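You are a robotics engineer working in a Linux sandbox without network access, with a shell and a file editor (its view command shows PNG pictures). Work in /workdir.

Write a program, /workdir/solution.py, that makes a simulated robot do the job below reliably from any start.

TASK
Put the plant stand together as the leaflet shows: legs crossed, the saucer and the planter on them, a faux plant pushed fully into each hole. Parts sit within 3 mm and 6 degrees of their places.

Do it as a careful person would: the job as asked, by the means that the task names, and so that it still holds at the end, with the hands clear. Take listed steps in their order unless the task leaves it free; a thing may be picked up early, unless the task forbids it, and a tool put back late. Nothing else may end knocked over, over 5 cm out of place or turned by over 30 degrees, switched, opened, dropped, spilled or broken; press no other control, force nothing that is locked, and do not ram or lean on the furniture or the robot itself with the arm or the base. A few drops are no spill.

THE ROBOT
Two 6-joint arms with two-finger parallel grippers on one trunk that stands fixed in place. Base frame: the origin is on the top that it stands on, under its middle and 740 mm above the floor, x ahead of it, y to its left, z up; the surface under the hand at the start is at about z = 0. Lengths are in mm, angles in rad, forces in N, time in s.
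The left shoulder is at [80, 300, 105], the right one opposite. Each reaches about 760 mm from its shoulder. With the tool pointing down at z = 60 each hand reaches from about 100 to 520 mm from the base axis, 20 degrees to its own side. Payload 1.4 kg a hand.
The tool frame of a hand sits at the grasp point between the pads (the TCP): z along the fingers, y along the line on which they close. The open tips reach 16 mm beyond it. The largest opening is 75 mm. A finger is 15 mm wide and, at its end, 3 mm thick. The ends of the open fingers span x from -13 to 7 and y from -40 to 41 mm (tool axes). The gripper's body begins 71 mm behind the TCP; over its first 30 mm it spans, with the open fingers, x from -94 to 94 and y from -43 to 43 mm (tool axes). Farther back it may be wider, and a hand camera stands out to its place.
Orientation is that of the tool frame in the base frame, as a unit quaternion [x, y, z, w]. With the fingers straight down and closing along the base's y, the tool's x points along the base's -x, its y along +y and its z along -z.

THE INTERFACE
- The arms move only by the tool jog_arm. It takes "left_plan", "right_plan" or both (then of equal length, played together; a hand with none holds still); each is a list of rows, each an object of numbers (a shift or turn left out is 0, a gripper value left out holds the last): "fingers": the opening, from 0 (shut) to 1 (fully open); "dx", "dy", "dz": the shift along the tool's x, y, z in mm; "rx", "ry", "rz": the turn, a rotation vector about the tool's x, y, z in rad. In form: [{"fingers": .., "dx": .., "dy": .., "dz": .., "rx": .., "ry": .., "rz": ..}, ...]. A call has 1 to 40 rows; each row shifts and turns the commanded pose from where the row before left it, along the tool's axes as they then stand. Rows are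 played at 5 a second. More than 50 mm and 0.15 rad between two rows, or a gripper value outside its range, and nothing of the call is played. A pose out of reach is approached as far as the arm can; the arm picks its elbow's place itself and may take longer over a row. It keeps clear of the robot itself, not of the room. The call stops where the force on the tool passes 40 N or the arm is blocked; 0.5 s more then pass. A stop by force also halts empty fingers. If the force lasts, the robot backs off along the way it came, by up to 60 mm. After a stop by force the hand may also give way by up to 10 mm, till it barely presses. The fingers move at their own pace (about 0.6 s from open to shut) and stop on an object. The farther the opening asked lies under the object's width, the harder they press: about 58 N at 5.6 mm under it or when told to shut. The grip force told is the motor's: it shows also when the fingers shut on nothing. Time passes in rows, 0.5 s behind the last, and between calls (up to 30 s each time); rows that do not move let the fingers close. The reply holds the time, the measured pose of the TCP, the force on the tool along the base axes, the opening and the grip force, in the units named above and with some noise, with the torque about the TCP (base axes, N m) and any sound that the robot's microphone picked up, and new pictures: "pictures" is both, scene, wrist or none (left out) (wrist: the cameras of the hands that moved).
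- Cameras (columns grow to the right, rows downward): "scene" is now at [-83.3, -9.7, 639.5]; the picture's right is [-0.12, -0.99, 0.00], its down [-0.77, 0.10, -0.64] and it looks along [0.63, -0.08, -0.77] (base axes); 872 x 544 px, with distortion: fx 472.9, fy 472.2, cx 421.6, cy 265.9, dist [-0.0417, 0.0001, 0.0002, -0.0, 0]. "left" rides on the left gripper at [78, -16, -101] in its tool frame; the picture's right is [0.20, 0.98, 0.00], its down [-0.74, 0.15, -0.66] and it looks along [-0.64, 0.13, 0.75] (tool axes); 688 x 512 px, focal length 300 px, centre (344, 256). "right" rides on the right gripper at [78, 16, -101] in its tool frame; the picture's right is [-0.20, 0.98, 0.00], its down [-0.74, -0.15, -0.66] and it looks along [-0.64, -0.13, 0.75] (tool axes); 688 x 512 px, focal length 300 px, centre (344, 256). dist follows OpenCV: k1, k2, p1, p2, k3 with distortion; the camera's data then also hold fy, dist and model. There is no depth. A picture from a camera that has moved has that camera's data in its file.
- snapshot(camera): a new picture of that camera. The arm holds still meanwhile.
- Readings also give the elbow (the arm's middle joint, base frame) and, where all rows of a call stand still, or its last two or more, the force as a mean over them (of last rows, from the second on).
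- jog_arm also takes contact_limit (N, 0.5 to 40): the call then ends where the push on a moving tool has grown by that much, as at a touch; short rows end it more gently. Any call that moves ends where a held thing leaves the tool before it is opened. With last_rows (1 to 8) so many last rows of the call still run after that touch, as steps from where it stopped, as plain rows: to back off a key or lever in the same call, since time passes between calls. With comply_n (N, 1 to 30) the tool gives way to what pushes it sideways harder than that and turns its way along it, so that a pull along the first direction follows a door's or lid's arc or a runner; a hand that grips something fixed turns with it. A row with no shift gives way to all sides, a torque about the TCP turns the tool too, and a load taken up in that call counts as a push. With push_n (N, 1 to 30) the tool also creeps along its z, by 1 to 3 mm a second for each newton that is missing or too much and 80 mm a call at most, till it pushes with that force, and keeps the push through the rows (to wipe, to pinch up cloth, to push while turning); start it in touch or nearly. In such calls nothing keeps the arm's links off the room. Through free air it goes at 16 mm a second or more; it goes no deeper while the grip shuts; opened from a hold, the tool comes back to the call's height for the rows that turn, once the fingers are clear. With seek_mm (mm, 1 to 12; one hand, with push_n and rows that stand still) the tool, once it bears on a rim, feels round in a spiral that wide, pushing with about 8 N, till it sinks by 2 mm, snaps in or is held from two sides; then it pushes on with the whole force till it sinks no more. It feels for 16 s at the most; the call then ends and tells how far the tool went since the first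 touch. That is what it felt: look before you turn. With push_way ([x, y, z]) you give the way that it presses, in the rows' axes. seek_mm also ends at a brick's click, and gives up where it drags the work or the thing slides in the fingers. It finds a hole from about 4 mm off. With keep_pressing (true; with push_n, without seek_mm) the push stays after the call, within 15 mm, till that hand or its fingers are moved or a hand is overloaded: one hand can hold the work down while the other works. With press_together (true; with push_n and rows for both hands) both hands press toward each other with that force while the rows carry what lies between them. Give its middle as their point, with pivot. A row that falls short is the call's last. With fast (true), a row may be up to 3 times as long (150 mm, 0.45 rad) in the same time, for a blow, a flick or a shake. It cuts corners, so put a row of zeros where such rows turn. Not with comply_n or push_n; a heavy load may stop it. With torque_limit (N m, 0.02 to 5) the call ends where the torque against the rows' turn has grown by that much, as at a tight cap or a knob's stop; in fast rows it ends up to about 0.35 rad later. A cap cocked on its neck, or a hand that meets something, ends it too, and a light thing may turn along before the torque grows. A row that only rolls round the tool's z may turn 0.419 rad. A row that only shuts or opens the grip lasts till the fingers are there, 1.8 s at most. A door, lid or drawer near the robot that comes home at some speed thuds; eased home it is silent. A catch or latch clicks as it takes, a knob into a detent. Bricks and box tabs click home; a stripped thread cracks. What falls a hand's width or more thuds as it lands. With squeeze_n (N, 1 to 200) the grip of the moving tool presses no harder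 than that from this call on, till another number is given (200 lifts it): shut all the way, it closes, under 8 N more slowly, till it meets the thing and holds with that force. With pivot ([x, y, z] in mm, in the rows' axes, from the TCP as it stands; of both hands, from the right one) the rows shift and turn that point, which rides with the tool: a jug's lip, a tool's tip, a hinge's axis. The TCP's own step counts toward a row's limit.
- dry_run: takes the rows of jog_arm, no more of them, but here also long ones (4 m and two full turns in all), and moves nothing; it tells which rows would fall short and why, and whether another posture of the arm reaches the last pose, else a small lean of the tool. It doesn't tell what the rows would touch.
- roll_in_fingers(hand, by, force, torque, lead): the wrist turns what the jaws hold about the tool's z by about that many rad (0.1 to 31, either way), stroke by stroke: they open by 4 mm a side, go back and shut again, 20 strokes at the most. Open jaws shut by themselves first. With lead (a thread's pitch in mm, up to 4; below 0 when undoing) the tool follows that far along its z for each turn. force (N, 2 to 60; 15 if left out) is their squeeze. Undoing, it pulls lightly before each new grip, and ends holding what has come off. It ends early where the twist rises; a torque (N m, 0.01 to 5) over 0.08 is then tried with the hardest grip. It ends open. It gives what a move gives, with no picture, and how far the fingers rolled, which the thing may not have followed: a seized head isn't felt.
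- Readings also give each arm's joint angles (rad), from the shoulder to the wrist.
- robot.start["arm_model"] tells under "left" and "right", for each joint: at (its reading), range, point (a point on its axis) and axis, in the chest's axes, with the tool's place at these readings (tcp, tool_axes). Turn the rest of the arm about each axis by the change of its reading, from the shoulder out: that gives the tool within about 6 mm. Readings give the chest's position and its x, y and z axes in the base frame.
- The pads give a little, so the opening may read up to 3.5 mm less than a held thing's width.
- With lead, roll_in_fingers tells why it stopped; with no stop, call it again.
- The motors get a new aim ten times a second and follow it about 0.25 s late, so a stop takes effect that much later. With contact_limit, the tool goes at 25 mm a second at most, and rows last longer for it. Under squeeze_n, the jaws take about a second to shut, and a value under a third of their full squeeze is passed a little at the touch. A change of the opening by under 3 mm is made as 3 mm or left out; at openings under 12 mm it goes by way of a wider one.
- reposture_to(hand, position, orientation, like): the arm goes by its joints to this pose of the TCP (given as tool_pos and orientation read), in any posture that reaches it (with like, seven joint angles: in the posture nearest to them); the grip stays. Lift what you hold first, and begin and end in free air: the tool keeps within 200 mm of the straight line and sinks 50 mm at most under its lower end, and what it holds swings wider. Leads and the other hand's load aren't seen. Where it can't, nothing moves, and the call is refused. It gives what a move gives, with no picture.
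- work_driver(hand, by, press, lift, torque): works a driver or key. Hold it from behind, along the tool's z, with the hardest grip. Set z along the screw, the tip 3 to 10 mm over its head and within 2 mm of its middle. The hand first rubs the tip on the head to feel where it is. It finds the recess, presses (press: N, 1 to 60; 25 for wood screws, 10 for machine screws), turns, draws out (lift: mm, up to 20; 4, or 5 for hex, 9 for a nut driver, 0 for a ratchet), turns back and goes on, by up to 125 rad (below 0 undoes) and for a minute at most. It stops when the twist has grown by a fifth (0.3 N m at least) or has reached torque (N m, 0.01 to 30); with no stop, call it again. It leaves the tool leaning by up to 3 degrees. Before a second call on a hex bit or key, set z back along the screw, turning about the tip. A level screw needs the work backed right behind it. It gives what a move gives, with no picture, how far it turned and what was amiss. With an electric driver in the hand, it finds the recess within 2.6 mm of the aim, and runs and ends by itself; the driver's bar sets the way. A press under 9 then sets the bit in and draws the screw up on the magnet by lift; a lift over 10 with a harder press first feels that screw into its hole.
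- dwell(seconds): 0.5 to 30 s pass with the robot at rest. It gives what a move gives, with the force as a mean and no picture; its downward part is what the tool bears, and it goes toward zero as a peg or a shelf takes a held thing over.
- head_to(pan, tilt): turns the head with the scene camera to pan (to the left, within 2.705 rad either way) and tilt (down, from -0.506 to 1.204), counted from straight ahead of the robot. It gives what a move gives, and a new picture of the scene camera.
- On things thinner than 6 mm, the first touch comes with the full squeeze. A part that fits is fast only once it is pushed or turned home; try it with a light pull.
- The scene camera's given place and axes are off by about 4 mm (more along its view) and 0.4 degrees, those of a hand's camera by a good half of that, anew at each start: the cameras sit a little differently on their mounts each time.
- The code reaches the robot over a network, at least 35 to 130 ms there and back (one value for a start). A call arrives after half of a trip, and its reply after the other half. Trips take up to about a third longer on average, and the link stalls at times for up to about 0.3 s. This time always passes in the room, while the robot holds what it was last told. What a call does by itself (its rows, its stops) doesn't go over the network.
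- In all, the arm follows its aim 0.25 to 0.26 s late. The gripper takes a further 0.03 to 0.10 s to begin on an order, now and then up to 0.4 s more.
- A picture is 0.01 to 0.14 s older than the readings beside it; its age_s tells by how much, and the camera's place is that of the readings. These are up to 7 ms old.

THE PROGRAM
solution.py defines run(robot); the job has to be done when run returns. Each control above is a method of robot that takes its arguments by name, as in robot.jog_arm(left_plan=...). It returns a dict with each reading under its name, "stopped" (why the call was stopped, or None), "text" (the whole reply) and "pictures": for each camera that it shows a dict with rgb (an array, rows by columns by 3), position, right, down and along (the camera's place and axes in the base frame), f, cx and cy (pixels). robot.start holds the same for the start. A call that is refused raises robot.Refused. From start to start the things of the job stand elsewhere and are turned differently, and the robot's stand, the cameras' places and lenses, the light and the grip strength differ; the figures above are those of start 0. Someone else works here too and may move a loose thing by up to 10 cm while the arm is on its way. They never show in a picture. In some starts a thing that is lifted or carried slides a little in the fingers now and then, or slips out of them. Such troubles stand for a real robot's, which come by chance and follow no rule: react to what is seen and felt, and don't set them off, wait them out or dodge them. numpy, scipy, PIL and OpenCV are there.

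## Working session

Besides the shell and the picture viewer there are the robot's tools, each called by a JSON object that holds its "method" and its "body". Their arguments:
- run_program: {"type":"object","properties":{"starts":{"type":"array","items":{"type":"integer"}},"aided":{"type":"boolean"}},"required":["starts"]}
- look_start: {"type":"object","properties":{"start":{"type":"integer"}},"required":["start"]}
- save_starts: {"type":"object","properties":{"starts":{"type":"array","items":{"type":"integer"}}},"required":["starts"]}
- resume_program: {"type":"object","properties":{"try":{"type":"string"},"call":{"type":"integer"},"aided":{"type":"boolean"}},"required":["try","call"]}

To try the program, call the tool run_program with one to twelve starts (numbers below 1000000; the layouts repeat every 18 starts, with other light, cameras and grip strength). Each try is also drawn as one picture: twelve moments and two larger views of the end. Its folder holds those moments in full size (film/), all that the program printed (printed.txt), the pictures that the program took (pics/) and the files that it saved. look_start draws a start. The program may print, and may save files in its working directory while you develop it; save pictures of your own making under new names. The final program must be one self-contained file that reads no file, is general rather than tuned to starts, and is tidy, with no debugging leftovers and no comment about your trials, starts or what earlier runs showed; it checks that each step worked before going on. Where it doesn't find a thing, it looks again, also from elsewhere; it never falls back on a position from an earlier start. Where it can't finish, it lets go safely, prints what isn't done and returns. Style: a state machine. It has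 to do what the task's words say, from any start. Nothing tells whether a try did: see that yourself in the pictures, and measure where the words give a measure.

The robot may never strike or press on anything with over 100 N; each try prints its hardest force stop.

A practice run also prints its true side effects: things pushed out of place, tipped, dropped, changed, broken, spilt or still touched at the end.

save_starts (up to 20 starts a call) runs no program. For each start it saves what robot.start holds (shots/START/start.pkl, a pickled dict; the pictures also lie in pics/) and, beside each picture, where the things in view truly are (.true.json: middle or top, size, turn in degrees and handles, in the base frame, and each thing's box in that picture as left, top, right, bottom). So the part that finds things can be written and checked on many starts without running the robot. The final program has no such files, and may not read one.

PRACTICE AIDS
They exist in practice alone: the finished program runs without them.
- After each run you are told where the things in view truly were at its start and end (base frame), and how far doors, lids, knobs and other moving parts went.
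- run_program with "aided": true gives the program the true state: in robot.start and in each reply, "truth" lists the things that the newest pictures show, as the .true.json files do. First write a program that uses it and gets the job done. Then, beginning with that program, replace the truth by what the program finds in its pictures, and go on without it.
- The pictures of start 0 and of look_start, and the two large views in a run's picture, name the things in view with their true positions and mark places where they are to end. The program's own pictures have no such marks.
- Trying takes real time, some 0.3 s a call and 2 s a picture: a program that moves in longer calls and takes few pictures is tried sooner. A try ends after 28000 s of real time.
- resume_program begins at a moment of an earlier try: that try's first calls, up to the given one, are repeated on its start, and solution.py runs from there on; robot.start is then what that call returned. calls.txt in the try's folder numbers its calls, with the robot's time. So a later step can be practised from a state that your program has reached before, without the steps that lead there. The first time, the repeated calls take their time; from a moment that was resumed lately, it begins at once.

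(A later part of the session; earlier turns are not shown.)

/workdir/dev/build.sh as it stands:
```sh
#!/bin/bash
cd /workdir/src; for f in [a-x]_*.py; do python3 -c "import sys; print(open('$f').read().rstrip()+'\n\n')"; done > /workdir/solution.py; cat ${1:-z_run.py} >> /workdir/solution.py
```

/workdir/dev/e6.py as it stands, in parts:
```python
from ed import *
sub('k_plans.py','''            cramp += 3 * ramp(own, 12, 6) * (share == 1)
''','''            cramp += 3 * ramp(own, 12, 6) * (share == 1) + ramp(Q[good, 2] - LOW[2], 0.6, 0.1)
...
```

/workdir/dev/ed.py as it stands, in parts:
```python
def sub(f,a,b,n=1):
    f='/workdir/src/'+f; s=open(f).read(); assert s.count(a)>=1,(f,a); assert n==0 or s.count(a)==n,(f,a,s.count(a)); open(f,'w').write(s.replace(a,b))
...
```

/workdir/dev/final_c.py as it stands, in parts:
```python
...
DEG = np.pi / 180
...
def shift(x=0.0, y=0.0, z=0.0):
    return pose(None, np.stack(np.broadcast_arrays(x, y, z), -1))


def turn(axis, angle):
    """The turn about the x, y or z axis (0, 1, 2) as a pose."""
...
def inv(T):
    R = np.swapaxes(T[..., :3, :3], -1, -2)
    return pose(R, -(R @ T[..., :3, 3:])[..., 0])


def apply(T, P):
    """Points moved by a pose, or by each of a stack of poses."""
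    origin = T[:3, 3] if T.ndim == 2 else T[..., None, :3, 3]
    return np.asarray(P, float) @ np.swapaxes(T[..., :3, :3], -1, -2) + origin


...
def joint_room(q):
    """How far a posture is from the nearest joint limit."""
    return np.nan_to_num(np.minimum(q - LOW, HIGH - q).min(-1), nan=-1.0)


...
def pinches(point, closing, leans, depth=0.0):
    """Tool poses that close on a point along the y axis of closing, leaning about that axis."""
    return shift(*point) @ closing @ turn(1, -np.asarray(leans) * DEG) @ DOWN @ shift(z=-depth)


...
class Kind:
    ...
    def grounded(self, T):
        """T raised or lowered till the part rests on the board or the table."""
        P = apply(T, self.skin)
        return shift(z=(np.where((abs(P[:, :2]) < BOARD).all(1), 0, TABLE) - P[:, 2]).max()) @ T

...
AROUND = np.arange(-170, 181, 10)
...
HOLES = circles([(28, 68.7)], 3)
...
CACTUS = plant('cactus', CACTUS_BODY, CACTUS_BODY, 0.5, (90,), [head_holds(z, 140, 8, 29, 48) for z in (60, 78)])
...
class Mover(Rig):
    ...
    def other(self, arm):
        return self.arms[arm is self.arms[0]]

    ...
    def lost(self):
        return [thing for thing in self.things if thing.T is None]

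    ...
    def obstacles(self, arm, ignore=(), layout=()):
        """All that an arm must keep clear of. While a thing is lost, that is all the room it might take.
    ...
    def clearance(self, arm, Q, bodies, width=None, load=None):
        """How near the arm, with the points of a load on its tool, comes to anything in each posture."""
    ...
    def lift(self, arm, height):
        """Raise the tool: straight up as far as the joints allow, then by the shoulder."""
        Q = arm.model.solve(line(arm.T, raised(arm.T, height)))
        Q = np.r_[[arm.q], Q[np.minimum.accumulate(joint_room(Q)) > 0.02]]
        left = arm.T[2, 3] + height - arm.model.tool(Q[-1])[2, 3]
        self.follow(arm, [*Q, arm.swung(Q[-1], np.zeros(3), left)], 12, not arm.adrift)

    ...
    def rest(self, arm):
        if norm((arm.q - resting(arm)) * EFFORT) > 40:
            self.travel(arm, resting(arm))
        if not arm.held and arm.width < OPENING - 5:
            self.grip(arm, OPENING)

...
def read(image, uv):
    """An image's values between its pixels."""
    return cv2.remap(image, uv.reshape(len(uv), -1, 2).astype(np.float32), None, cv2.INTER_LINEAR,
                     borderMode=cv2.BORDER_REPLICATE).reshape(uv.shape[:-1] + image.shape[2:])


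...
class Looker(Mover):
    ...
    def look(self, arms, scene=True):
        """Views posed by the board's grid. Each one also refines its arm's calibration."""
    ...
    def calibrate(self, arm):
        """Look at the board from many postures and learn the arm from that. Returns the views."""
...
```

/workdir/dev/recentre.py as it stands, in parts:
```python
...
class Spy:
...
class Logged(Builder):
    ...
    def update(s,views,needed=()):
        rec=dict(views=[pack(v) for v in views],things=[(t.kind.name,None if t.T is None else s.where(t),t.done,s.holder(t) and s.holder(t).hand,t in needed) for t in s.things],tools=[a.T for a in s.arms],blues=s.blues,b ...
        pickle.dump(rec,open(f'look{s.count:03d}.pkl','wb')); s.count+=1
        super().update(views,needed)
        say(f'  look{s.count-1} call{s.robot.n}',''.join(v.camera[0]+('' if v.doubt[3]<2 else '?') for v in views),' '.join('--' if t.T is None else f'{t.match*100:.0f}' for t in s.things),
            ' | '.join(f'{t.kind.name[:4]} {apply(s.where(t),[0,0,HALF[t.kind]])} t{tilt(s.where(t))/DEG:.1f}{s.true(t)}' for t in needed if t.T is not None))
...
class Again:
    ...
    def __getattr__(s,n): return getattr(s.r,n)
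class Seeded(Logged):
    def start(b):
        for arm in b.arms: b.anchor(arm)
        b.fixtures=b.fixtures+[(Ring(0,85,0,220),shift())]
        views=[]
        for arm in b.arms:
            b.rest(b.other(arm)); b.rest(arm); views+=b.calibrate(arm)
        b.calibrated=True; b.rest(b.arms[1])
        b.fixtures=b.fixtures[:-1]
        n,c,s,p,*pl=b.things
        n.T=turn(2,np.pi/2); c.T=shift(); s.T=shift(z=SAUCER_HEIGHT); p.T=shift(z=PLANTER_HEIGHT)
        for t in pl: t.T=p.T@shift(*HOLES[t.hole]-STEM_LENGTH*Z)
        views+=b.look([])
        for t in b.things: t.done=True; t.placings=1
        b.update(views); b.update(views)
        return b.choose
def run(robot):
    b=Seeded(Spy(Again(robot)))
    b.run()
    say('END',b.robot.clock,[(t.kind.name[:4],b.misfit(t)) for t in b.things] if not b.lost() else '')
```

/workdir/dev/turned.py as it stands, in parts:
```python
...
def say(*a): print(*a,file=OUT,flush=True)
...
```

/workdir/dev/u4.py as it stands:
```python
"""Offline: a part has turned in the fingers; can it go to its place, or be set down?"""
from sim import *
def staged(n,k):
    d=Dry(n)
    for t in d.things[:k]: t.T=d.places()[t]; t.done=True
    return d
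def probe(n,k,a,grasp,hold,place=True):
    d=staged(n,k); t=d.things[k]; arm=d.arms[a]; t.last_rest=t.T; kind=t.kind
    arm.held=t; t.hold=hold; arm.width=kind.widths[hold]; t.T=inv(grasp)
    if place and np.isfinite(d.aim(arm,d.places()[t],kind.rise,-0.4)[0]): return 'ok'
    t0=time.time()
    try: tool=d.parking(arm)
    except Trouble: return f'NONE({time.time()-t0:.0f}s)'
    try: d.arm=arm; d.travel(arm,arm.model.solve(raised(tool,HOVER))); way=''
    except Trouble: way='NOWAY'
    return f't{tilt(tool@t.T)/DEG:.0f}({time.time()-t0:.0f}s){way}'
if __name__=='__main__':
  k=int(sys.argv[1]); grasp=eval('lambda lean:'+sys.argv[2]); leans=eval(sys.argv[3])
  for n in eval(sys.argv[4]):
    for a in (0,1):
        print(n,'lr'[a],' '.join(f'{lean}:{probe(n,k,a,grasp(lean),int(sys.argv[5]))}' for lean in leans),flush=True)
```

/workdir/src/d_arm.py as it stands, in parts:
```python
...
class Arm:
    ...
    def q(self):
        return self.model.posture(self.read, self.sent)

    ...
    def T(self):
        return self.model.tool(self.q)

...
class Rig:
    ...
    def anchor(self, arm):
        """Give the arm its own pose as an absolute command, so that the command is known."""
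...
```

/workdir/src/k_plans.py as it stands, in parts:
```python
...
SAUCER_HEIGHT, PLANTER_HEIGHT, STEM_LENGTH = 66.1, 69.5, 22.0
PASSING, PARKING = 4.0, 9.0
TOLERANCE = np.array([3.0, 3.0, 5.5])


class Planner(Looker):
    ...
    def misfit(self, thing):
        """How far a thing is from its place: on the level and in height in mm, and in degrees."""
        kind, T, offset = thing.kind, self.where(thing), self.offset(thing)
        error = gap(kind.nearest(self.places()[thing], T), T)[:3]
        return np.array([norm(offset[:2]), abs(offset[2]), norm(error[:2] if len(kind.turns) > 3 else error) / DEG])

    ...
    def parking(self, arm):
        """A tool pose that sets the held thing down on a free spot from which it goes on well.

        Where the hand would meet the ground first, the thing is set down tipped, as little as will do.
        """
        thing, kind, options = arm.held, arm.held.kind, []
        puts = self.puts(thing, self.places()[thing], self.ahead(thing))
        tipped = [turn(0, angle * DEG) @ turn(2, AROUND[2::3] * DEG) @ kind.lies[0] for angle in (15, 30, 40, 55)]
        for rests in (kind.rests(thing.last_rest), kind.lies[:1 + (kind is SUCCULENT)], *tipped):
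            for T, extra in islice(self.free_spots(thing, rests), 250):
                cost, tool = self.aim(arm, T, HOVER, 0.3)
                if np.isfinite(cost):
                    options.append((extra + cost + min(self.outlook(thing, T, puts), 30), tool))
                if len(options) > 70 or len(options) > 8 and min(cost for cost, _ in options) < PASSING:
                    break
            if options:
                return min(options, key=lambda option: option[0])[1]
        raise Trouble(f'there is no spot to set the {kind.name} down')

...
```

```bash
cd /workdir/dev; export OMP_NUM_THREADS=1 OPENBLAS_NUM_THREADS=1; python - <<'EOF'
from ed import *
sub('k_plans.py','''        tipped = [turn(0, angle * DEG) @ turn(2, AROUND[2::3] * DEG) @ kind.lies[0] for angle in (15, 30, 40, 55)]
''','''        tipped = turn(0, TIPPINGS[:, None]) @ turn(2, AROUND[2::3] * DEG) @ kind.lies[0]
''')
sub('k_plans.py','''TOLERANCE = np.array([3.0, 3.0, 5.5])
''','''TOLERANCE = np.array([3.0, 3.0, 5.5])
TIPPINGS = np.array([15, 30, 40, 55, 90, 130, 170]) * DEG
''')
EOF
(python u4.py 4 "pinches((0,0,40),shift(),[lean],6)[0]" "[-180,-150,-120,140,160]" "[12]" 0; python u4.py 6 "pinches((0,0,82),shift(),[lean],8)[0]" "[0,20]" "[12]" 0 ) > /tmp/u4a.txt 2>&1 &
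(python u4.py 1 "pinches((69.5,0,108),shift(),[lean],3)[0]" "[-150,-120,45,60]" "[12]" 0; python u4.py 1 "pinches((69.5,0,108),turn(2,np.pi/2),[lean],3)[0]" "[-120,-105,120,135]" "[12]" 0) > /tmp/u4b.txt 2>&1; wait; cat /tmp/u4a.txt /tmp/u4b.txt; ./build.sh ../dev/turned.py
```

```text
12 l -180:t130(30s) -150:t130(25s) -120:t90(12s) 140:t90(12s) 160:t130(29s)
12 r -180:t130(21s) -150:t130(18s) -120:t90(11s) 140:t90(13s) 160:t130(21s)
12 l 0:t60(10s) 20:t64(10s)
12 r 0:t60(11s) 20:t60(10s)
12 l -150:NONE(23s) -120:t55(16s) 45:NONE(26s) 60:NONE(25s)
12 r -150:NONE(23s) -120:t55(15s) 45:NONE(24s) 60:NONE(24s)
12 l -120:NONE(22s) -105:t30(11s) 120:t30(12s) 135:NONE(24s)
12 r -120:NONE(23s) -105:t30(11s) 120:t30(11s) 135:NONE(25s)
```

{"method": "resume_program", "body": {"try": "040_start120", "call": 379}}

```text
start 120: the program ran to its end; ended at 1473 s after 215 calls; force stops 0; side effects: none; picture: runs/041_start120/film.png
truly, at the start (base frame, mm): crossing leg frame middle [428.0, -97.0, 69.0], turned 0.0 degrees; gilt saucer middle [259.0, 291.0, 14.0], turned 15.0 degrees; white planter middle [448.0, 335.0, 47.0], turned 113.0 degrees; faux cactus middle [404.0, -35.0, 21.0], turned -121.0 degrees; faux succulent middle [271.0, -267.0, 29.0], turned 58.0 degrees; faux succulent middle [119.0, -106.0, 29.0], turned 144.0 degrees; notched leg frame middle [368.0, 103.0, 69.0], turned -90.0 degrees; planter project board middle [368.0, 103.0, 15.0], turned -90.0 degrees; plant stand leaflet middle [650.0, 356.0, 133.0], turned -90.0 degrees
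truly, at the end (base frame, mm): crossing leg frame middle [368.0, 102.0, 69.0], turned 0.0 degrees; gilt saucer middle [367.0, 103.0, 80.0], turned -42.0 degrees; white planter middle [367.0, 103.0, 117.0], turned 29.0 degrees; faux cactus middle [275.0, 587.0, 15.0], turned -165.0 degrees; faux succulent middle [352.0, 79.0, 151.0], turned 171.0 degrees; faux succulent middle [353.0, 128.0, 151.0], turned -144.0 degrees; notched leg frame middle [368.0, 102.0, 69.0], turned -90.0 degrees; planter project board middle [368.0, 103.0, 15.0], turned -90.0 degrees; plant stand leaflet middle [650.0, 356.0, 133.0], turned -90.0 degrees
start: the left arm was stopped: stopped in row 40 (left hand): the held thing left the tool; the commanded pose is now the measured one
Not in place: notched leg frame, crossing leg frame, saucer, planter, succulent, succulent, cactus
```

```bash
cd /workdir/runs; cut -c1-200 041_start120/log.txt
```

```text
   REPLY 22 ['clock: 819.1', "left joints allow a turn about the tool's z of: [2.269, -2.269]", 'heard: thud, thud', 'stopped in row 40 (left hand): the held thing left the tool; the commanded pose is
recover 819s call22
learn 821s call24
  located notc -- | cros -- | sauc -- | plan -- | succ -- | succ -- | cact [-93.2 483.6   8.5] t89
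choose 928s call60
survey 928s call60
  look0 call96 lllslllrrrsrr?rrrs -- -- -- -- -- -- 74 
  located notc -- | cros -- | sauc -- | plan -- | succ -- | succ --
choose 1055s call96
survey 1055s call96
  look1 call137 lllsllllllrrrsrrrrs -- -- -- -- -- -- 82 
  located notc -- | cros -- | sauc -- | plan -- | succ -- | succ --
choose 1203s call137
survey 1203s call137
  look2 call176 lllsllllrrrsrrrrrs -- -- -- -- -- -- 80 
  located notc -- | cros -- | sauc -- | plan -- | succ -- | succ --
choose 1347s call176
survey 1347s call176
  look3 call213 lllslllllrrrsrrrrrs -- -- -- -- -- -- 76 
  located notc -- | cros -- | sauc -- | plan -- | succ -- | succ --
choose 1473s call213
survey 1473s call213
finish 1473s call213
END 1473.0 
```

```bash
cd /workdir/dev; grep -n "class Calibration" -A75 ../src/c_calib.py | head -110
python - <<'EOF'
s=open('recentre.py').read()
s=s[:s.index('class Seeded')]+'''def run(robot):
    b=Logged(Spy(Again(robot)))
    for arm in b.arms: b.anchor(arm)
    for arm in b.arms: b.lift(arm,60)
    n,c,s,p,*pl=b.things
    n.T=turn(2,np.pi/2); c.T=shift(); s.T=shift(z=SAUCER_HEIGHT); p.T=shift(z=PLANTER_HEIGHT)
    for u in pl[:2]: u.T=p.T@shift(*HOLES[u.hole]-STEM_LENGTH*Z)
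    views=[]
    for a in b.arms:
        b.rest(b.other(a)); b.rest(a); views+=b.calibrate(a)
    b.rest(b.arms[1]); views+=b.look([])
    for u in b.things[:-1]: u.done=True
    b.update(views); b.update(views)
    pickle.dump(dict(base=b.base,blues=b.blues,models=[a.model.__dict__ for a in b.arms],bands=[(a.bias,a.band) for a in b.arms],T=[t.T for t in b.things]),open('calib.pkl','wb'))
    print([None if t.T is None else t.T[:3,3] for t in b.things])
'''
open('calsave.py','w').write(s)
EOF
./build.sh ../dev/calsave.py
```

```text
3:class Calibration:
4-    """Where the tool truly is. Learned from the hand camera's poses on the grid.
5-
6-    The unknowns are a nudge of each link, the share of a joint's lag behind its command that
7-    is give in its gear, and how far the joints sag under the arm's weight.
8-    """
9-
10-    def __init__(self, hand, base):
11-        self.root = base @ arm_root(hand)
12-        self.mount = camera_mount(hand)
13-        links = np.tile(spread(0.5, 0.3), (7, 1))
14-        links[0], links[6] = spread(1.5, 7), spread(0.2, 0.7)
15-        links[np.arange(6), AXES] = 2.5 * DEG
16-        self.expected = np.r_[np.zeros(42), 0.33, 0.05, 0.03, 0.04, 0.15, 0.11,
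17-                              np.array([0, 0.8, 0.1, 0.3, 0.3, 0]) * DEG]
18-        self.prior = np.r_[links.ravel(), [0.05] * 6, [0.005] * 6]**-2.0
19-        self.samples = []
20-        self.adopt(self.expected)
21-
22-    def adopt(self, x):
23-        self.x, self.give, self.sag = x, x[42:48], x[48:]
24-        self.links = LINKS @ [nudge(np.eye(4), link) for link in x[:42].reshape(7, 6)]
25-        self.links[0] = self.root @ self.links[0]
26-
27-    @staticmethod
28-    def weight(q):
29-        """The pull of gravity on each joint, roughly and as a share of its most."""
30-        upper, fore, hand = np.moveaxis(np.cumsum(q[..., 1:4], -1), -1, 0)
31-        wrist = -np.sin(hand) * np.cos(q[..., 4])
32-        elbow = 0.75 * np.cos(fore - 0.24) + 0.25 * wrist
33-        return np.stack([0 * hand, 0.65 * np.sin(upper) + 0.35 * elbow, elbow, wrist,
34-                         -np.cos(hand) * np.sin(q[..., 4]), 0 * hand], -1)
35-
36-    def posture(self, read, sent):
37-        return read - self.give * (sent - read)
38-
39-    def frames(self, q):
40-        return chain(q + self.sag * self.weight(q), self.links)
41-
42-    def tool(self, q):
43-        return self.frames(q)[6]
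44-
45-    def solve(self, T, rounds=4):
46-        """The postures that put the tool at T; NaN where it is out of reach."""
47-        ideal = inv(self.root) @ T
48-        for _ in range(rounds):
49-            q = np.clip(inverse_kinematics(ideal), LOW - 0.2, HIGH + 0.2)
50-            ideal = chain(q)[6] @ inv(self.tool(q)) @ T
51-        q = inverse_kinematics(ideal)
52-        missed = norm(self.tool(q)[..., :3, 3] - T[..., :3, 3]) > 1
53-        return np.where(missed[..., None], np.nan, q)
54-
55-    def camera(self, read, sent):
56-        return self.tool(self.posture(read, sent)) @ self.mount
57-
58-    def fit(self, level=True):
59-        """Fit the samples, the newest ones most closely. level: their x and y count too."""
60-        read, sent, seen, information = map(np.array, zip(*self.samples))
61-        age = np.minimum(np.arange(len(read))[::-1], 6 * level)
62-        floor = np.outer(0.25 + age / 8 if level else age + 1, spread(0.08, 0.5))[..., None]**2 * np.eye(6)
63-        V = np.linalg.inv(np.linalg.inv(information) + floor + np.diag([0, 0, 0, 1e6, 1e6, 0]) * (not level))
64-        for _ in range(3):
65-            q = self.posture(read, sent)
66-            frames = self.frames(q)
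67-            camera = frames[6] @ self.mount
68-            error = np.array([gap(a, b) for a, b in zip(camera, seen)])
69-            J = np.zeros((len(q), 6, 54))
70-            for i, F in enumerate(frames):
71-                axes = (F @ turn(AXES[i], -q[:, i]) if i < 6 else F)[:, :3, :3]
72-                J[:, :3, 6 * i:6 * i + 3] = J[:, 3:, 6 * i + 3:6 * i + 6] = axes
73-                J[:, 3:, 6 * i:6 * i + 3] = np.cross(axes, camera[:, :3, 3:] - F[:, :3, 3:], axis=1)
74-            joints = J[..., 6 * np.arange(6) + AXES]
75-            J[..., 42:48], J[..., 48:] = joints * (read - sent)[:, None], joints * self.weight(q)[:, None]
76-            misfit = np.einsum('ni,nij,nj->n', error, V, error)
77-            JV = np.swapaxes(J, 1, 2) @ (V / (1 + misfit / max(30, 3 * np.median(misfit)))[:, None, None])
78-            self.adopt(self.x + np.linalg.solve((JV @ J).sum(0) + np.diag(self.prior),
```

{"method": "resume_program", "body": {"try": "040_start120", "call": 351}}

```text
start 120: the program ran to its end; ended at 784 s after 45 calls; force stops 0; side effects: none; picture: runs/042_start120/film.png
truly, at the start (base frame, mm): crossing leg frame middle [428.0, -97.0, 69.0], turned 0.0 degrees; gilt saucer middle [259.0, 291.0, 14.0], turned 15.0 degrees; white planter middle [448.0, 335.0, 47.0], turned 113.0 degrees; faux cactus middle [404.0, -35.0, 21.0], turned -121.0 degrees; faux succulent middle [271.0, -267.0, 29.0], turned 58.0 degrees; faux succulent middle [119.0, -106.0, 29.0], turned 144.0 degrees; notched leg frame middle [368.0, 103.0, 69.0], turned -90.0 degrees; planter project board middle [368.0, 103.0, 15.0], turned -90.0 degrees; plant stand leaflet middle [650.0, 356.0, 133.0], turned -90.0 degrees
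truly, at the end (base frame, mm): crossing leg frame middle [368.0, 102.0, 69.0], turned 0.0 degrees; gilt saucer middle [367.0, 103.0, 80.0], turned -42.0 degrees; white planter middle [367.0, 103.0, 117.0], turned 29.0 degrees; faux cactus middle [400.0, -41.0, 21.0], turned -121.0 degrees; faux succulent middle [352.0, 79.0, 151.0], turned 171.0 degrees; faux succulent middle [353.0, 127.0, 151.0], turned -144.0 degrees; notched leg frame middle [368.0, 102.0, 69.0], turned -90.0 degrees; planter project board middle [368.0, 103.0, 15.0], turned -90.0 degrees; plant stand leaflet middle [650.0, 356.0, 133.0], turned -90.0 degrees
[array([ 0.1, -0.7,  0.1]), array([-0. , -0.4, -0. ]), array([-0.8, -0.2, 66.3]), array([-0.8, -0.2, 69.1]), array([-14.7,  25. , 115.3]), array([-16. , -23.8, 115.7]), None]
```

```bash
cd /workdir/dev; python - <<'EOF'
import base64
blob=base64.b64encode(open('/workdir/runs/042_start120/calib.pkl','rb').read()).decode()
s=open('recentre.py').read()
s=s[:s.index('class Seeded')]+'''import base64
CAL=pickle.loads(base64.b64decode(%r))
def place_board(picture): return CAL['base']
class Seeded(Logged):
    def start(b):
        b.blues=CAL['blues']; b.calibrated=True
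        for a,m,(bias,band) in zip(b.arms,CAL['models'],CAL['bands']): a.model.__dict__.update(m); a.bias,a.band=bias,band; b.anchor(a)
        for u,T in zip(b.things[:-1],CAL['T']): u.T=T; u.done=True; u.placings=1
        arm=b.arms[0]; t=b.things[-1]
        t.T=inv(pinches((0,0,82),shift(),[20],8)[0]); arm.held=t; t.hold=int(np.flatnonzero(CACTUS.widths==29)[0]); t.last_rest=CACTUS.grounded(shift(36,-138)@turn(0,np.pi/2))
        for k in range(3): b.update(b.look(b.arms),[t]); say('in hand',t.match,np.arccos(-t.T[2,2])/DEG,inv(t.T)[:3,3],inv(t.T)[:3,2]*100)
        return b.choose
def run(robot):
    b=Seeded(Spy(Again(robot)))
    b.run()
    say('END',b.robot.clock,[(t.kind.name[:4],b.misfit(t)) for t in b.things] if not b.lost() else '')
'''%blob
open('turned.py','w').write(s)
EOF
./build.sh ../dev/turned.py
```

```text
(no output)
```

{"method": "resume_program", "body": {"try": "040_start120", "call": 379}}

```text
start 120: the program ran to its end; ended at 930 s after 85 calls; force stops 0; side effects: none; picture: runs/043_start120/film.png
truly, at the start (base frame, mm): crossing leg frame middle [428.0, -97.0, 69.0], turned 0.0 degrees; gilt saucer middle [259.0, 291.0, 14.0], turned 15.0 degrees; white planter middle [448.0, 335.0, 47.0], turned 113.0 degrees; faux cactus middle [404.0, -35.0, 21.0], turned -121.0 degrees; faux succulent middle [271.0, -267.0, 29.0], turned 58.0 degrees; faux succulent middle [119.0, -106.0, 29.0], turned 144.0 degrees; notched leg frame middle [368.0, 103.0, 69.0], turned -90.0 degrees; planter project board middle [368.0, 103.0, 15.0], turned -90.0 degrees; plant stand leaflet middle [650.0, 356.0, 133.0], turned -90.0 degrees
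truly, at the end (base frame, mm): crossing leg frame middle [368.0, 102.0, 69.0], turned 0.0 degrees; gilt saucer middle [367.0, 103.0, 80.0], turned -42.0 degrees; white planter middle [367.0, 103.0, 117.0], turned 29.0 degrees; faux cactus middle [395.0, 102.0, 171.0], turned 116.0 degrees; faux succulent middle [352.0, 79.0, 151.0], turned 171.0 degrees; faux succulent middle [353.0, 127.0, 151.0], turned -143.0 degrees; notched leg frame middle [368.0, 102.0, 69.0], turned -90.0 degrees; planter project board middle [368.0, 103.0, 15.0], turned -90.0 degrees; plant stand leaflet middle [650.0, 356.0, 133.0], turned -90.0 degrees
park: the cactus is not where it was
The plant stand is put together.
```

```bash
cd /workdir/runs; cut -c1-200 043_start120/log.txt
```

```text
  look0 call4 l?rs 77 76 69 70 68 63 83 cact [ 24.3 -39.8 215.9] t57.8
in hand 0.8333333333333334 13.4043826194822 [  8.3   2.3 100.7] [-21.8  -7.9 -97.3]
  look1 call6 l?rs 74 74 68 72 69 67 83 cact [ 23.8 -39.8 216.1] t57.2
in hand 0.8321167883211679 14.04051161048944 [  9.    1.9 100.5] [-22.8  -8.2 -97. ]
  look2 call8 l?rs 75 74 70 73 72 69 83 cact [ 23.8 -39.8 215.9] t56.8
in hand 0.8345323741007195 14.38753060364155 [  9.3   1.8 100.6] [-23.5  -8.  -96.9]
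choose 737s call8
decide 737s call8 cact l w25.2 
  look3 call10 l?s 69 0 32 60 42 27 59 cact [ 23.6 -40.1 214.8] t57.0
park 744s call11 cact l w25.2 
  settle [ 0.3 -0.  -0.7 -0.3  0.2  2.5] 0 [ 0.3 -0.  -0.7 -0.3  0.2  2.5]
  look4 call20 ls 73 55 64 0 0 0 -- 
  TROUBLE Trouble('the cactus is not where it was')
recover 778s call20 cact l w40.8 
choose 783s call22 cact l w40.8 
survey 783s call22 cact l w40.8 
  look5 call42 lllsrrrss 82 79 81 84 82 76 -- 
  located cact [-127.2  239.1   14.6] t90
choose 840s call42 cact l w74.8 [284.8 149.5  89.8]
approach 840s call42 cact l w74.8 
  look6 call46 ls 71 0 31 44 0 0 60 cact [-126.6  239.2   13.8] t89.7
  look7 call49 ls 71 0 31 50 0 0 58 cact [-125.5  240.8   14.2] t89.5
  settle [-0.2  0.7 -0.2  0.9  0.3 -0.7] 0 [-0.2  0.7 -0.2  0.9  0.3 -0.7]
  settle [-0.2 -0.1  0.3 -0.5  0.1 -0.4] 0 [-0.2 -0.1  0.3 -0.5  0.1 -0.4]
take_hold 858s call50 cact l w47.8 
decide 864s call52 cact l w28.0 
  look8 call54 ls 71 0 31 50 0 0 54 cact [-124.5  244.8   36. ] t89.6
carry 865s call54 cact l w28.0 
  look9 call59 lrs 85 68 61 79 79 80 86 cact [ 25.1  -0.1 218.3] t1.8 | plan [ -0.8   0.5 110. ] t0.3
  offset [ 0.5 -0.7]
align 890s call60 cact l w28.0 [ 5.4 33.2  2.3]
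  look10 call62 lrs 85 72 68 81 70 82 81 cact [ 21.5   0.2 198.7] t1.9 | plan [ -1.1   0.4 110.3] t0.4
  offset [ 0.5 -0.6]
  settle [ 0.4 -0.3  0.3  2.1  0.5 -2.5] 3 [-0.1 -0.2  0.1  0.5 -0.2  1.3]
  look11 call67 lrs 88 75 68 82 77 80 81 cact [ 23.    0.7 195.1] t2.0 | plan [ -1.6  -0.2 110.5] t0.4
  offset [ 0.6 -0.4]
lower 897s call67 cact l w28.0 [ 3.7 30.   2.2]
seat 902s call69 cact l w28.0 [0.5 0.6 0.6]
  press 12 [ 0.1  0.1  0.1  0.2  0.6 -0.1]
  look12 call75 lrs 84 72 62 80 75 79 72 cact [ 26.8  -1.4 165.6] t2.8 | plan [ -1.5   0.2 110.5] t0.5
  offset [ 0.5 -0.4]
centre 909s call75 cact l w28.0 
release 909s call75 cact l w28.0 [0.9 0.6 2.8]
  look13 call80 lrs 85 71 63 81 71 81 82 cact [ 27.2  -0.5 165. ] t1.1 | plan [ -1.1   0.5 110.6] t0.5
  offset [ 0.4 -0.6]
choose 918s call80 cact l w41.0 [0.2 0.1 1.2]
finish 918s call80 cact l w41.0 
END 930.2 [('notc', array([0.7, 0.2, 0.6])), ('cros', array([0.8, 0.5, 0.7])), ('sauc', array([0.6, 0.2, 0.3])), ('plan', array([0.7, 0.1, 0.7])), ('succ', array([1.1, 1.2, 0.7])), ('succ', array([0.6
```

```bash
cd /workdir/dev; export OMP_NUM_THREADS=1 OPENBLAS_NUM_THREADS=1; cat > u5.py <<'EOF'
"""Offline: which cactus grip is chosen, and with how much room?"""
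from sim import *
import io,contextlib
extra=float(sys.argv[1])
heights=np.round(apply(CACTUS.grasps,[[0,0,8]])[:,0,2])
CACTUS.costs=CACTUS.costs+extra*(heights==78)
class D(Dry):
    note=''
    def release(s):
        if s.thing.kind is CACTUS:
            a=s.arm; room=s.clearance(a,a.q[None],s.obstacles(a,(s.other(a),)),41)[0]
            s.note+=f' z{heights[s.hold]:.0f} {a.hand[0]} lean{np.arccos(-a.T[2,2])/DEG:.0f} room{room:.0f} joint{joint_room(a.q):.2f}'
        return super().release()
for n in range(18):
    d=D(n); out=io.StringIO()
    with contextlib.redirect_stdout(out): d.run()
    print(n,d.note,'|',' '.join(l.split(' c')[0] if l[0]=='c' else l[:5] for l in d.log if l[:4] in('cact','PARK','OFFE')),'|',out.getvalue().strip()[:30],flush=True)
EOF
python u5.py 0 > /tmp/a.txt 2>&1 & python u5.py 1 > /tmp/b.txt 2>&1; wait; cat /tmp/a.txt; echo; cat /tmp/b.txt
```

```text
0  z78 l lean50 room18 joint0.20 | cact:R 80/10 PARK[ cact:L 50/40 | The plant stand is put togethe
1  z78 r lean60 room18 joint0.11 | cact:R 60/30 | The plant stand is put togethe
2  z60 l lean90 room3 joint0.35 | cact:L 90/0 PARK[ cact:L 90/2 | The plant stand is put togethe
3  z60 r lean100 room4 joint0.16 | cact:R 100/14 | The plant stand is put togethe
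4  z78 l lean60 room22 joint0.60 | OFFER cact:L 60/30 | The plant stand is put togethe
5  z78 l lean40 room18 joint0.22 | cact:L 90/10 PARK[ OFFER cact:L 40/48 | The plant stand is put togethe
6  z78 l lean30 room24 joint0.44 | cact:R 140/50 OFFER cact:L 30/50 | The plant stand is put togethe
7  z78 r lean50 room16 joint0.33 | cact:R 110/20 PARK[ PARK[ cact:R 50/37 | The plant stand is put togethe
8  z78 r lean50 room21 joint0.21 | cact:R 90/0 PARK[ OFFER cact:R 50/39 | The plant stand is put togethe
9  z78 r lean50 room16 joint0.30 | cact:R 70/20 PARK[ cact:R 50/39 | The plant stand is put togethe
10  z78 r lean60 room18 joint0.11 | OFFER cact:R 60/30 | approach: no free way for the 
11  z78 r lean80 room22 joint0.22 | cact:R 80/14 | The plant stand is put togethe
12  z78 l lean50 room16 joint0.35 | cact:L 80/10 PARK[ cact:L 50/39 | The plant stand is put togethe
13  z78 l lean50 room25 joint0.90 | cact:L 90/0 PARK[ cact:L 50/39 | The plant stand is put togethe
14  z60 r lean100 room4 joint0.16 | cact:R 100/14 | The plant stand is put togethe
15  z78 l lean100 room4 joint0.37 | cact:L 90/10 PARK[ cact:L 100/8 | The plant stand is put togethe
16  z78 l lean70 room7 joint0.31 | cact:R 90/0 PARK[ cact:L 50/40 cact:L 70/20 | approach: no free way for the 
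17  z78 l lean30 room24 joint0.44 | cact:L 90/0 PARK[ cact:R 140/51 OFFER cact:L 30/50 | The plant stand is put togethe

0  z78 l lean50 room18 joint0.20 | cact:R 80/10 PARK[ cact:L 50/40 | The plant stand is put togethe
1  z60 r lean60 room6 joint0.11 | cact:R 60/30 | The plant stand is put togethe
2  z60 l lean90 room3 joint0.35 | cact:L 90/0 PARK[ cact:L 90/2 | The plant stand is put togethe
3  z60 r lean100 room4 joint0.16 | cact:R 100/14 | The plant stand is put togethe
4  z60 l lean80 room6 joint0.49 | OFFER cact:L 80/10 | The plant stand is put togethe
5  z78 l lean40 room18 joint0.22 | cact:L 90/10 PARK[ OFFER cact:L 40/48 | The plant stand is put togethe
6  z78 l lean30 room24 joint0.44 | cact:R 140/50 OFFER cact:L 30/50 | The plant stand is put togethe
7  z60 l lean90 room6 joint0.34 | cact:R 110/20 PARK[ PARK[ cact:L 90/3 | The plant stand is put togethe
8  z78 r lean50 room21 joint0.21 | cact:R 90/0 PARK[ OFFER cact:R 50/39 | The plant stand is put togethe
9  z78 r lean50 room16 joint0.30 | cact:R 70/20 PARK[ cact:R 50/39 | The plant stand is put togethe
10  z78 r lean60 room18 joint0.11 | OFFER cact:R 60/30 | approach: no free way for the 
11  z60 r lean80 room8 joint0.22 | cact:R 80/14 | The plant stand is put togethe
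12  z60 r lean60 room6 joint0.11 | cact:L 80/10 PARK[ cact:R 60/29 | The plant stand is put togethe
13  z78 l lean50 room25 joint0.90 | cact:L 90/0 PARK[ cact:L 50/39 | The plant stand is put togethe
14  z60 r lean100 room4 joint0.16 | cact:R 100/14 | The plant stand is put togethe
15  z78 l lean100 room4 joint0.37 | cact:L 90/10 PARK[ cact:L 100/8 | The plant stand is put togethe
16  z60 r lean90 room6 joint0.35 | cact:R 90/0 PARK[ cact:R 90/2 | The plant stand is put togethe
17  z60 l lean80 room6 joint0.51 | cact:L 90/0 PARK[ cact:L 80/11 | The plant stand is put togethe
```

```bash
cd /workdir/dev; export OMP_NUM_THREADS=1 OPENBLAS_NUM_THREADS=1; python sim.py "range(9)" > /tmp/a.txt 2>&1 & python sim.py "range(9,18)" > /tmp/b.txt 2>&1; wait; cat /tmp/a.txt /tmp/b.txt | grep -v "^[0-9]" | sort | uniq -c; ./build.sh; cp ../solution.py final_d.py; rm -rf ../src_v9; cp -r ../src ../src_v9; awk 'length>120' ../solution.py | wc -l; diff ../solution.py final_c.py
```

```text
     18 The plant stand is put together.
      1 approach: no free way for the left arm
      1 approach: no free way for the right arm
0
586d585
<         self.knocks = 0
604d602
<                 self.knocks += 'force' in str(self.reply['stopped'])
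1593d1590
< TIPPINGS = np.array([15, 30, 40, 55, 90, 130, 170]) * DEG
1803,1806c1800
<         """A tool pose that sets the held thing down on a free spot from which it goes on well.
< 
<         Where the hand would meet the ground first, the thing is set down tipped, as little as will do.
<         """
---
>         """A tool pose that sets the held thing down on a free spot from which it goes on well."""
1809,1810c1803
<         tipped = turn(0, TIPPINGS[:, None]) @ turn(2, AROUND[2::3] * DEG) @ kind.lies[0]
<         for rests in (kind.rests(thing.last_rest), kind.lies[:1 + (kind is SUCCULENT)], *tipped):
---
>         for rests in (kind.rests(thing.last_rest), kind.lies[:1 + (kind is SUCCULENT)]):
1819c1812
<         raise Trouble(f'there is no spot to set the {kind.name} down')
---
>         return thing.last_rest @ inv(thing.T)
2164c2157
<         """After any trouble: note what has slipped out, get clear and go on, unless the arms keep knocking."""
---
>         """After any trouble: note what has slipped out, get clear and take up the thread."""
2174c2167
<         return self.finish if self.knocks > 2 else self.choose if self.calibrated else self.learn
---
>         return self.choose if self.calibrated else self.learn
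2181,2182c2174
<                 skin = np.r_[hand_skin(arm.hand, arm.width), apply(arm.held.T, arm.held.kind.skin)]
<                 points = apply(raised(arm.T, -drops), skin)
---
>                 points = apply(raised(self.where(arm.held), -drops), arm.held.kind.skin)
```

{"method": "run_program", "body": {"starts": [130,131,132,133,134,135,136,137,138,139]}}

```text
start 130: the program ran to its end; ended at 735 s after 372 calls; force stops 0; side effects: none; picture: runs/044_start130/film.png
truly, at the start (base frame, mm): crossing leg frame middle [428.0, -97.0, 69.0], turned 0.0 degrees; gilt saucer middle [277.0, 349.0, 14.0], turned 62.0 degrees; white planter middle [452.0, 301.0, 47.0], turned -134.0 degrees; faux cactus middle [260.0, 231.0, 21.0], turned 125.0 degrees; faux succulent middle [222.0, -77.0, 35.0], turned -109.0 degrees; faux succulent middle [166.0, -170.0, 28.0], turned 143.0 degrees; notched leg frame middle [368.0, 103.0, 69.0], turned -90.0 degrees; planter project board middle [368.0, 103.0, 15.0], turned -90.0 degrees; plant stand leaflet middle [649.0, 367.0, 133.0], turned -90.0 degrees
truly, at the end (base frame, mm): crossing leg frame middle [368.0, 104.0, 69.0], turned 0.0 degrees; gilt saucer middle [368.0, 103.0, 80.0], turned 14.0 degrees; white planter middle [369.0, 104.0, 117.0], turned 150.0 degrees; faux cactus middle [397.0, 103.0, 171.0], turned 38.0 degrees; faux succulent middle [355.0, 80.0, 151.0], turned -76.0 degrees; faux succulent middle [355.0, 128.0, 151.0], turned -78.0 degrees; notched leg frame middle [368.0, 103.0, 69.0], turned -90.0 degrees; planter project board middle [368.0, 103.0, 15.0], turned -90.0 degrees; plant stand leaflet middle [649.0, 367.0, 133.0], turned -90.0 degrees
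The plant stand is put together.

start 131: the program ran to its end; ended at 786 s after 383 calls; force stops 0; side effects: none; picture: runs/044_start131/film.png
truly, at the start (base frame, mm): crossing leg frame middle [428.0, 3.0, 69.0], turned 0.0 degrees; gilt saucer middle [247.0, 374.0, 14.0], turned -134.0 degrees; white planter middle [442.0, 472.0, 47.0], turned 41.0 degrees; faux cactus middle [480.0, 236.0, 21.0], turned -106.0 degrees; faux succulent middle [133.0, -9.0, 28.0], turned -122.0 degrees; faux succulent middle [118.0, -88.0, 29.0], turned 88.0 degrees; notched leg frame middle [368.0, 203.0, 69.0], turned -90.0 degrees; planter project board middle [368.0, 203.0, 15.0], turned -90.0 degrees; plant stand leaflet middle [638.0, 462.0, 133.0], turned -90.0 degrees
truly, at the end (base frame, mm): crossing leg frame middle [368.0, 203.0, 69.0], turned 0.0 degrees; gilt saucer middle [367.0, 203.0, 80.0], turned -123.0 degrees; white planter middle [366.0, 204.0, 117.0], turned 30.0 degrees; faux cactus middle [394.0, 204.0, 171.0], turned 122.0 degrees; faux succulent middle [352.0, 227.0, 151.0], turned 10.0 degrees; faux succulent middle [353.0, 179.0, 151.0], turned 24.0 degrees; notched leg frame middle [368.0, 203.0, 69.0], turned -90.0 degrees; planter project board middle [368.0, 203.0, 15.0], turned -90.0 degrees
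The plant stand is put together.

start 132: the program ran to its end; ended at 795 s after 398 calls; force stops 0; side effects: none; picture: runs/044_start132/film.png
truly, at the start (base frame, mm): crossing leg frame middle [428.0, -97.0, 69.0], turned 0.0 degrees; gilt saucer middle [289.0, 321.0, 14.0], turned 72.0 degrees; white planter middle [457.0, 216.0, 47.0], turned 101.0 degrees; faux cactus middle [357.0, -16.0, 21.0], turned 115.0 degrees; faux succulent middle [145.0, -206.0, 29.0], turned 110.0 degrees; faux succulent middle [165.0, -80.0, 29.0], turned 83.0 degrees; notched leg frame middle [368.0, 103.0, 69.0], turned -90.0 degrees; planter project board middle [368.0, 103.0, 15.0], turned -90.0 degrees; plant stand leaflet middle [647.0, 291.0, 133.0], turned -89.0 degrees
truly, at the end (base frame, mm): crossing leg frame middle [369.0, 103.0, 69.0], turned 0.0 degrees; gilt saucer middle [368.0, 102.0, 80.0], turned -16.0 degrees; white planter middle [368.0, 103.0, 117.0], turned 31.0 degrees; faux cactus middle [396.0, 104.0, 171.0], turned -24.0 degrees; faux succulent middle [353.0, 126.0, 151.0], turned 173.0 degrees; faux succulent middle [354.0, 78.0, 151.0], turned 108.0 degrees; notched leg frame middle [368.0, 103.0, 69.0], turned -90.0 degrees; planter project board middle [368.0, 103.0, 15.0], turned -90.0 degrees; plant stand leaflet middle [647.0, 291.0, 133.0], turned -89.0 degrees
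The plant stand is put together.

start 133: the program ran to its end; ended at 1090 s after 504 calls; force stops 0; side effects: none; picture: runs/044_start133/film.png
truly, at the start (base frame, mm): crossing leg frame middle [428.0, -297.0, 69.0], turned 0.0 degrees; gilt saucer middle [278.0, 107.0, 14.0], turned 38.0 degrees; white planter middle [448.0, 118.0, 47.0], turned -90.0 degrees; faux cactus middle [319.0, -98.0, 21.0], turned 36.0 degrees; faux succulent middle [225.0, -324.0, 35.0], turned 83.0 degrees; notched leg frame middle [368.0, -97.0, 69.0], turned -90.0 degrees; planter project board middle [368.0, -97.0, 15.0], turned -90.0 degrees; plant stand leaflet middle [649.0, 178.0, 133.0], turned -91.0 degrees
truly, at the end (base frame, mm): crossing leg frame middle [368.0, -98.0, 69.0], turned 0.0 degrees; gilt saucer middle [367.0, -98.0, 80.0], turned -1.0 degrees; white planter middle [368.0, -98.0, 117.0], turned -90.0 degrees; faux cactus middle [396.0, -99.0, 171.0], turned -49.0 degrees; faux succulent middle [354.0, -122.0, 151.0], turned -174.0 degrees; faux succulent middle [354.0, -74.0, 151.0], turned 56.0 degrees; notched leg frame middle [368.0, -98.0, 69.0], turned -90.0 degrees; planter project board middle [368.0, -97.0, 15.0], turned -90.0 degrees
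carry: the right arm was stopped: stopped in row 6 (right hand): the held thing left the tool; the commanded pose is now the measured one
park: the succulent is not where it was
approach: the cactus is not where it was
The plant stand is put together.

start 134: the program ran to its end; ended at 1010 s after 511 calls; force stops 0; side effects: none; picture: runs/044_start134/film.png
truly, at the start (base frame, mm): crossing leg frame middle [378.0, -147.0, 69.0], turned 0.0 degrees; gilt saucer middle [238.0, 228.0, 14.0], turned -90.0 degrees; white planter middle [398.0, 268.0, 47.0], turned -90.0 degrees; faux cactus middle [220.0, 94.0, 21.0], turned 54.0 degrees; faux succulent middle [148.0, -178.0, 27.0], turned 50.0 degrees; faux succulent middle [221.0, -253.0, 29.0], turned 91.0 degrees; plant stand leaflet middle [594.0, 285.0, 133.0], turned -90.0 degrees; notched leg frame middle [318.0, 53.0, 69.0], turned -90.0 degrees; planter project board middle [318.0, 53.0, 15.0], turned -90.0 degrees
truly, at the end (base frame, mm): crossing leg frame middle [318.0, 55.0, 69.0], turned 1.0 degrees; gilt saucer middle [317.0, 55.0, 80.0], turned -164.0 degrees; white planter middle [318.0, 55.0, 117.0], turned -89.0 degrees; faux cactus middle [346.0, 55.0, 171.0], turned -153.0 degrees; faux succulent middle [304.0, 78.0, 151.0], turned 129.0 degrees; faux succulent middle [304.0, 30.0, 151.0], turned 152.0 degrees; notched leg frame middle [318.0, 55.0, 69.0], turned -90.0 degrees; plant stand leaflet middle [594.0, 285.0, 133.0], turned -90.0 degrees; planter project board middle [318.0, 53.0, 15.0], turned -90.0 degrees
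approach: the succulent is not where it was
approach: the left arm was stopped: out of reach
recover: the left arm was stopped: out of reach
recover: the left arm was stopped: out of reach
approach: the hand does not get to the succulent
The plant stand is put together.

start 135: the program ran to its end; ended at 738 s after 376 calls; force stops 0; side effects: none; picture: runs/044_start135/film.png
truly, at the start (base frame, mm): crossing leg frame middle [428.0, -297.0, 69.0], turned 0.0 degrees; gilt saucer middle [266.0, 83.0, 14.0], turned 128.0 degrees; white planter middle [423.0, 108.0, 47.0], turned 178.0 degrees; faux cactus middle [485.0, -30.0, 21.0], turned -109.0 degrees; faux succulent middle [150.0, -445.0, 29.0], turned 3.0 degrees; faux succulent middle [184.0, -279.0, 29.0], turned -130.0 degrees; notched leg frame middle [368.0, -97.0, 69.0], turned -90.0 degrees; planter project board middle [368.0, -97.0, 15.0], turned -90.0 degrees; plant stand leaflet middle [638.0, 162.0, 133.0], turned -90.0 degrees
truly, at the end (base frame, mm): crossing leg frame middle [368.0, -97.0, 69.0], turned 0.0 degrees; gilt saucer middle [368.0, -97.0, 80.0], turned 140.0 degrees; white planter middle [369.0, -97.0, 117.0], turned 149.0 degrees; faux cactus middle [397.0, -98.0, 171.0], turned -158.0 degrees; faux succulent middle [354.0, -121.0, 151.0], turned 169.0 degrees; faux succulent middle [355.0, -73.0, 151.0], turned -72.0 degrees; notched leg frame middle [368.0, -97.0, 69.0], turned -90.0 degrees; planter project board middle [368.0, -97.0, 15.0], turned -90.0 degrees
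The plant stand is put together.

start 136: the program ran to its end; ended at 750 s after 391 calls; force stops 0; side effects: none; picture: runs/044_start136/film.png
truly, at the start (base frame, mm): crossing leg frame middle [428.0, -97.0, 69.0], turned 0.0 degrees; gilt saucer middle [288.0, 278.0, 14.0], turned -90.0 degrees; white planter middle [452.0, 378.0, 47.0], turned 36.0 degrees; faux cactus middle [511.0, 55.0, 21.0], turned -24.0 degrees; faux succulent middle [69.0, -93.0, 28.0], turned 105.0 degrees; faux succulent middle [243.0, -143.0, 35.0], turned -53.0 degrees; notched leg frame middle [368.0, 103.0, 69.0], turned -90.0 degrees; planter project board middle [368.0, 103.0, 15.0], turned -90.0 degrees; plant stand leaflet middle [638.0, 362.0, 133.0], turned -90.0 degrees
truly, at the end (base frame, mm): crossing leg frame middle [369.0, 103.0, 69.0], turned 0.0 degrees; gilt saucer middle [369.0, 104.0, 80.0], turned -125.0 degrees; white planter middle [370.0, 103.0, 117.0], turned 30.0 degrees; faux cactus middle [398.0, 103.0, 171.0], turned -133.0 degrees; faux succulent middle [356.0, 79.0, 151.0], turned 156.0 degrees; faux succulent middle [356.0, 127.0, 151.0], turned -103.0 degrees; notched leg frame middle [369.0, 103.0, 69.0], turned -90.0 degrees; planter project board middle [368.0, 103.0, 15.0], turned -90.0 degrees; plant stand leaflet middle [638.0, 362.0, 133.0], turned -90.0 degrees
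The plant stand is put together.

start 137: the program ran to its end; ended at 822 s after 442 calls; force stops 0; side effects: none; picture: runs/044_start137/film.png
truly, at the start (base frame, mm): crossing leg frame middle [428.0, -197.0, 69.0], turned 0.0 degrees; gilt saucer middle [248.0, 176.0, 14.0], turned 81.0 degrees; white planter middle [448.0, 218.0, 47.0], turned -90.0 degrees; faux cactus middle [472.0, -14.0, 21.0], turned 23.0 degrees; faux succulent middle [123.0, -174.0, 29.0], turned 106.0 degrees; faux succulent middle [243.0, -381.0, 29.0], turned 49.0 degrees; plant stand leaflet middle [644.0, 209.0, 133.0], turned -92.0 degrees; notched leg frame middle [368.0, 3.0, 69.0], turned -90.0 degrees; planter project board middle [368.0, 3.0, 15.0], turned -90.0 degrees
truly, at the end (base frame, mm): crossing leg frame middle [368.0, 3.0, 69.0], turned 0.0 degrees; gilt saucer middle [368.0, 3.0, 80.0], turned 38.0 degrees; white planter middle [367.0, 3.0, 117.0], turned -92.0 degrees; faux cactus middle [396.0, 2.0, 171.0], turned 174.0 degrees; faux succulent middle [355.0, 27.0, 151.0], turned 168.0 degrees; faux succulent middle [352.0, -21.0, 151.0], turned -177.0 degrees; notched leg frame middle [368.0, 3.0, 69.0], turned -90.0 degrees; planter project board middle [368.0, 3.0, 15.0], turned -90.0 degrees
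The plant stand is put together.

start 138: the program ran to its end; ended at 858 s after 432 calls; force stops 0; side effects: none; picture: runs/044_start138/film.png
truly, at the start (base frame, mm): crossing leg frame middle [428.0, -97.0, 69.0], turned 0.0 degrees; gilt saucer middle [259.0, 291.0, 14.0], turned 15.0 degrees; white planter middle [448.0, 335.0, 47.0], turned 113.0 degrees; faux cactus middle [404.0, -35.0, 21.0], turned -121.0 degrees; faux succulent middle [271.0, -267.0, 29.0], turned 58.0 degrees; faux succulent middle [119.0, -106.0, 29.0], turned 144.0 degrees; notched leg frame middle [368.0, 103.0, 69.0], turned -90.0 degrees; planter project board middle [368.0, 103.0, 15.0], turned -90.0 degrees; plant stand leaflet middle [650.0, 356.0, 133.0], turned -90.0 degrees
truly, at the end (base frame, mm): crossing leg frame middle [385.0, 103.0, 69.0], turned -18.0 degrees; gilt saucer middle [385.0, 103.0, 80.0], turned 35.0 degrees; white planter middle [384.0, 104.0, 117.0], turned 131.0 degrees; faux cactus middle [410.0, 95.0, 171.0], turned -135.0 degrees; faux succulent middle [363.0, 85.0, 151.0], turned 146.0 degrees; faux succulent middle [379.0, 131.0, 151.0], turned -154.0 degrees; notched leg frame middle [385.0, 103.0, 69.0], turned -109.0 degrees; planter project board middle [368.0, 103.0, 15.0], turned -90.0 degrees; plant stand leaflet middle [650.0, 356.0, 133.0], turned -90.0 degrees
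lower: the left arm was stopped: stopped in row 9 (left hand): the held thing left the tool; the commanded pose is now the measured one
The plant stand is put together.

start 139: the program ran to its end; ended at 961 s after 444 calls; force stops 0; side effects: none; picture: runs/044_start139/film.png
truly, at the start (base frame, mm): crossing leg frame middle [428.0, -97.0, 69.0], turned 0.0 degrees; gilt saucer middle [289.0, 354.0, 14.0], turned 75.0 degrees; white planter middle [433.0, 331.0, 47.0], turned 89.0 degrees; faux cactus middle [307.0, 108.0, 21.0], turned -16.0 degrees; faux succulent middle [144.0, -159.0, 29.0], turned -74.0 degrees; faux succulent middle [110.0, -73.0, 29.0], turned -101.0 degrees; notched leg frame middle [368.0, 103.0, 69.0], turned -90.0 degrees; planter project board middle [368.0, 103.0, 15.0], turned -90.0 degrees; plant stand leaflet middle [642.0, 348.0, 133.0], turned -91.0 degrees
truly, at the end (base frame, mm): crossing leg frame middle [365.0, 102.0, 69.0], turned 0.0 degrees; gilt saucer middle [366.0, 101.0, 80.0], turned -3.0 degrees; white planter middle [367.0, 102.0, 117.0], turned 151.0 degrees; faux cactus middle [395.0, 103.0, 171.0], turned 94.0 degrees; faux succulent middle [353.0, 78.0, 151.0], turned -29.0 degrees; faux succulent middle [352.0, 127.0, 151.0], turned -35.0 degrees; notched leg frame middle [365.0, 102.0, 69.0], turned -89.0 degrees; planter project board middle [368.0, 103.0, 15.0], turned -90.0 degrees; plant stand leaflet middle [642.0, 348.0, 133.0], turned -91.0 degrees
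carry: the left arm was stopped: stopped in row 21 (left hand): the held thing left the tool; the commanded pose is now the measured one
carry: the right arm was stopped: stopped in row 7 (right hand): the held thing left the tool; the commanded pose is now the measured one
approach: the hand does not get to the succulent
The plant stand is put together.
```

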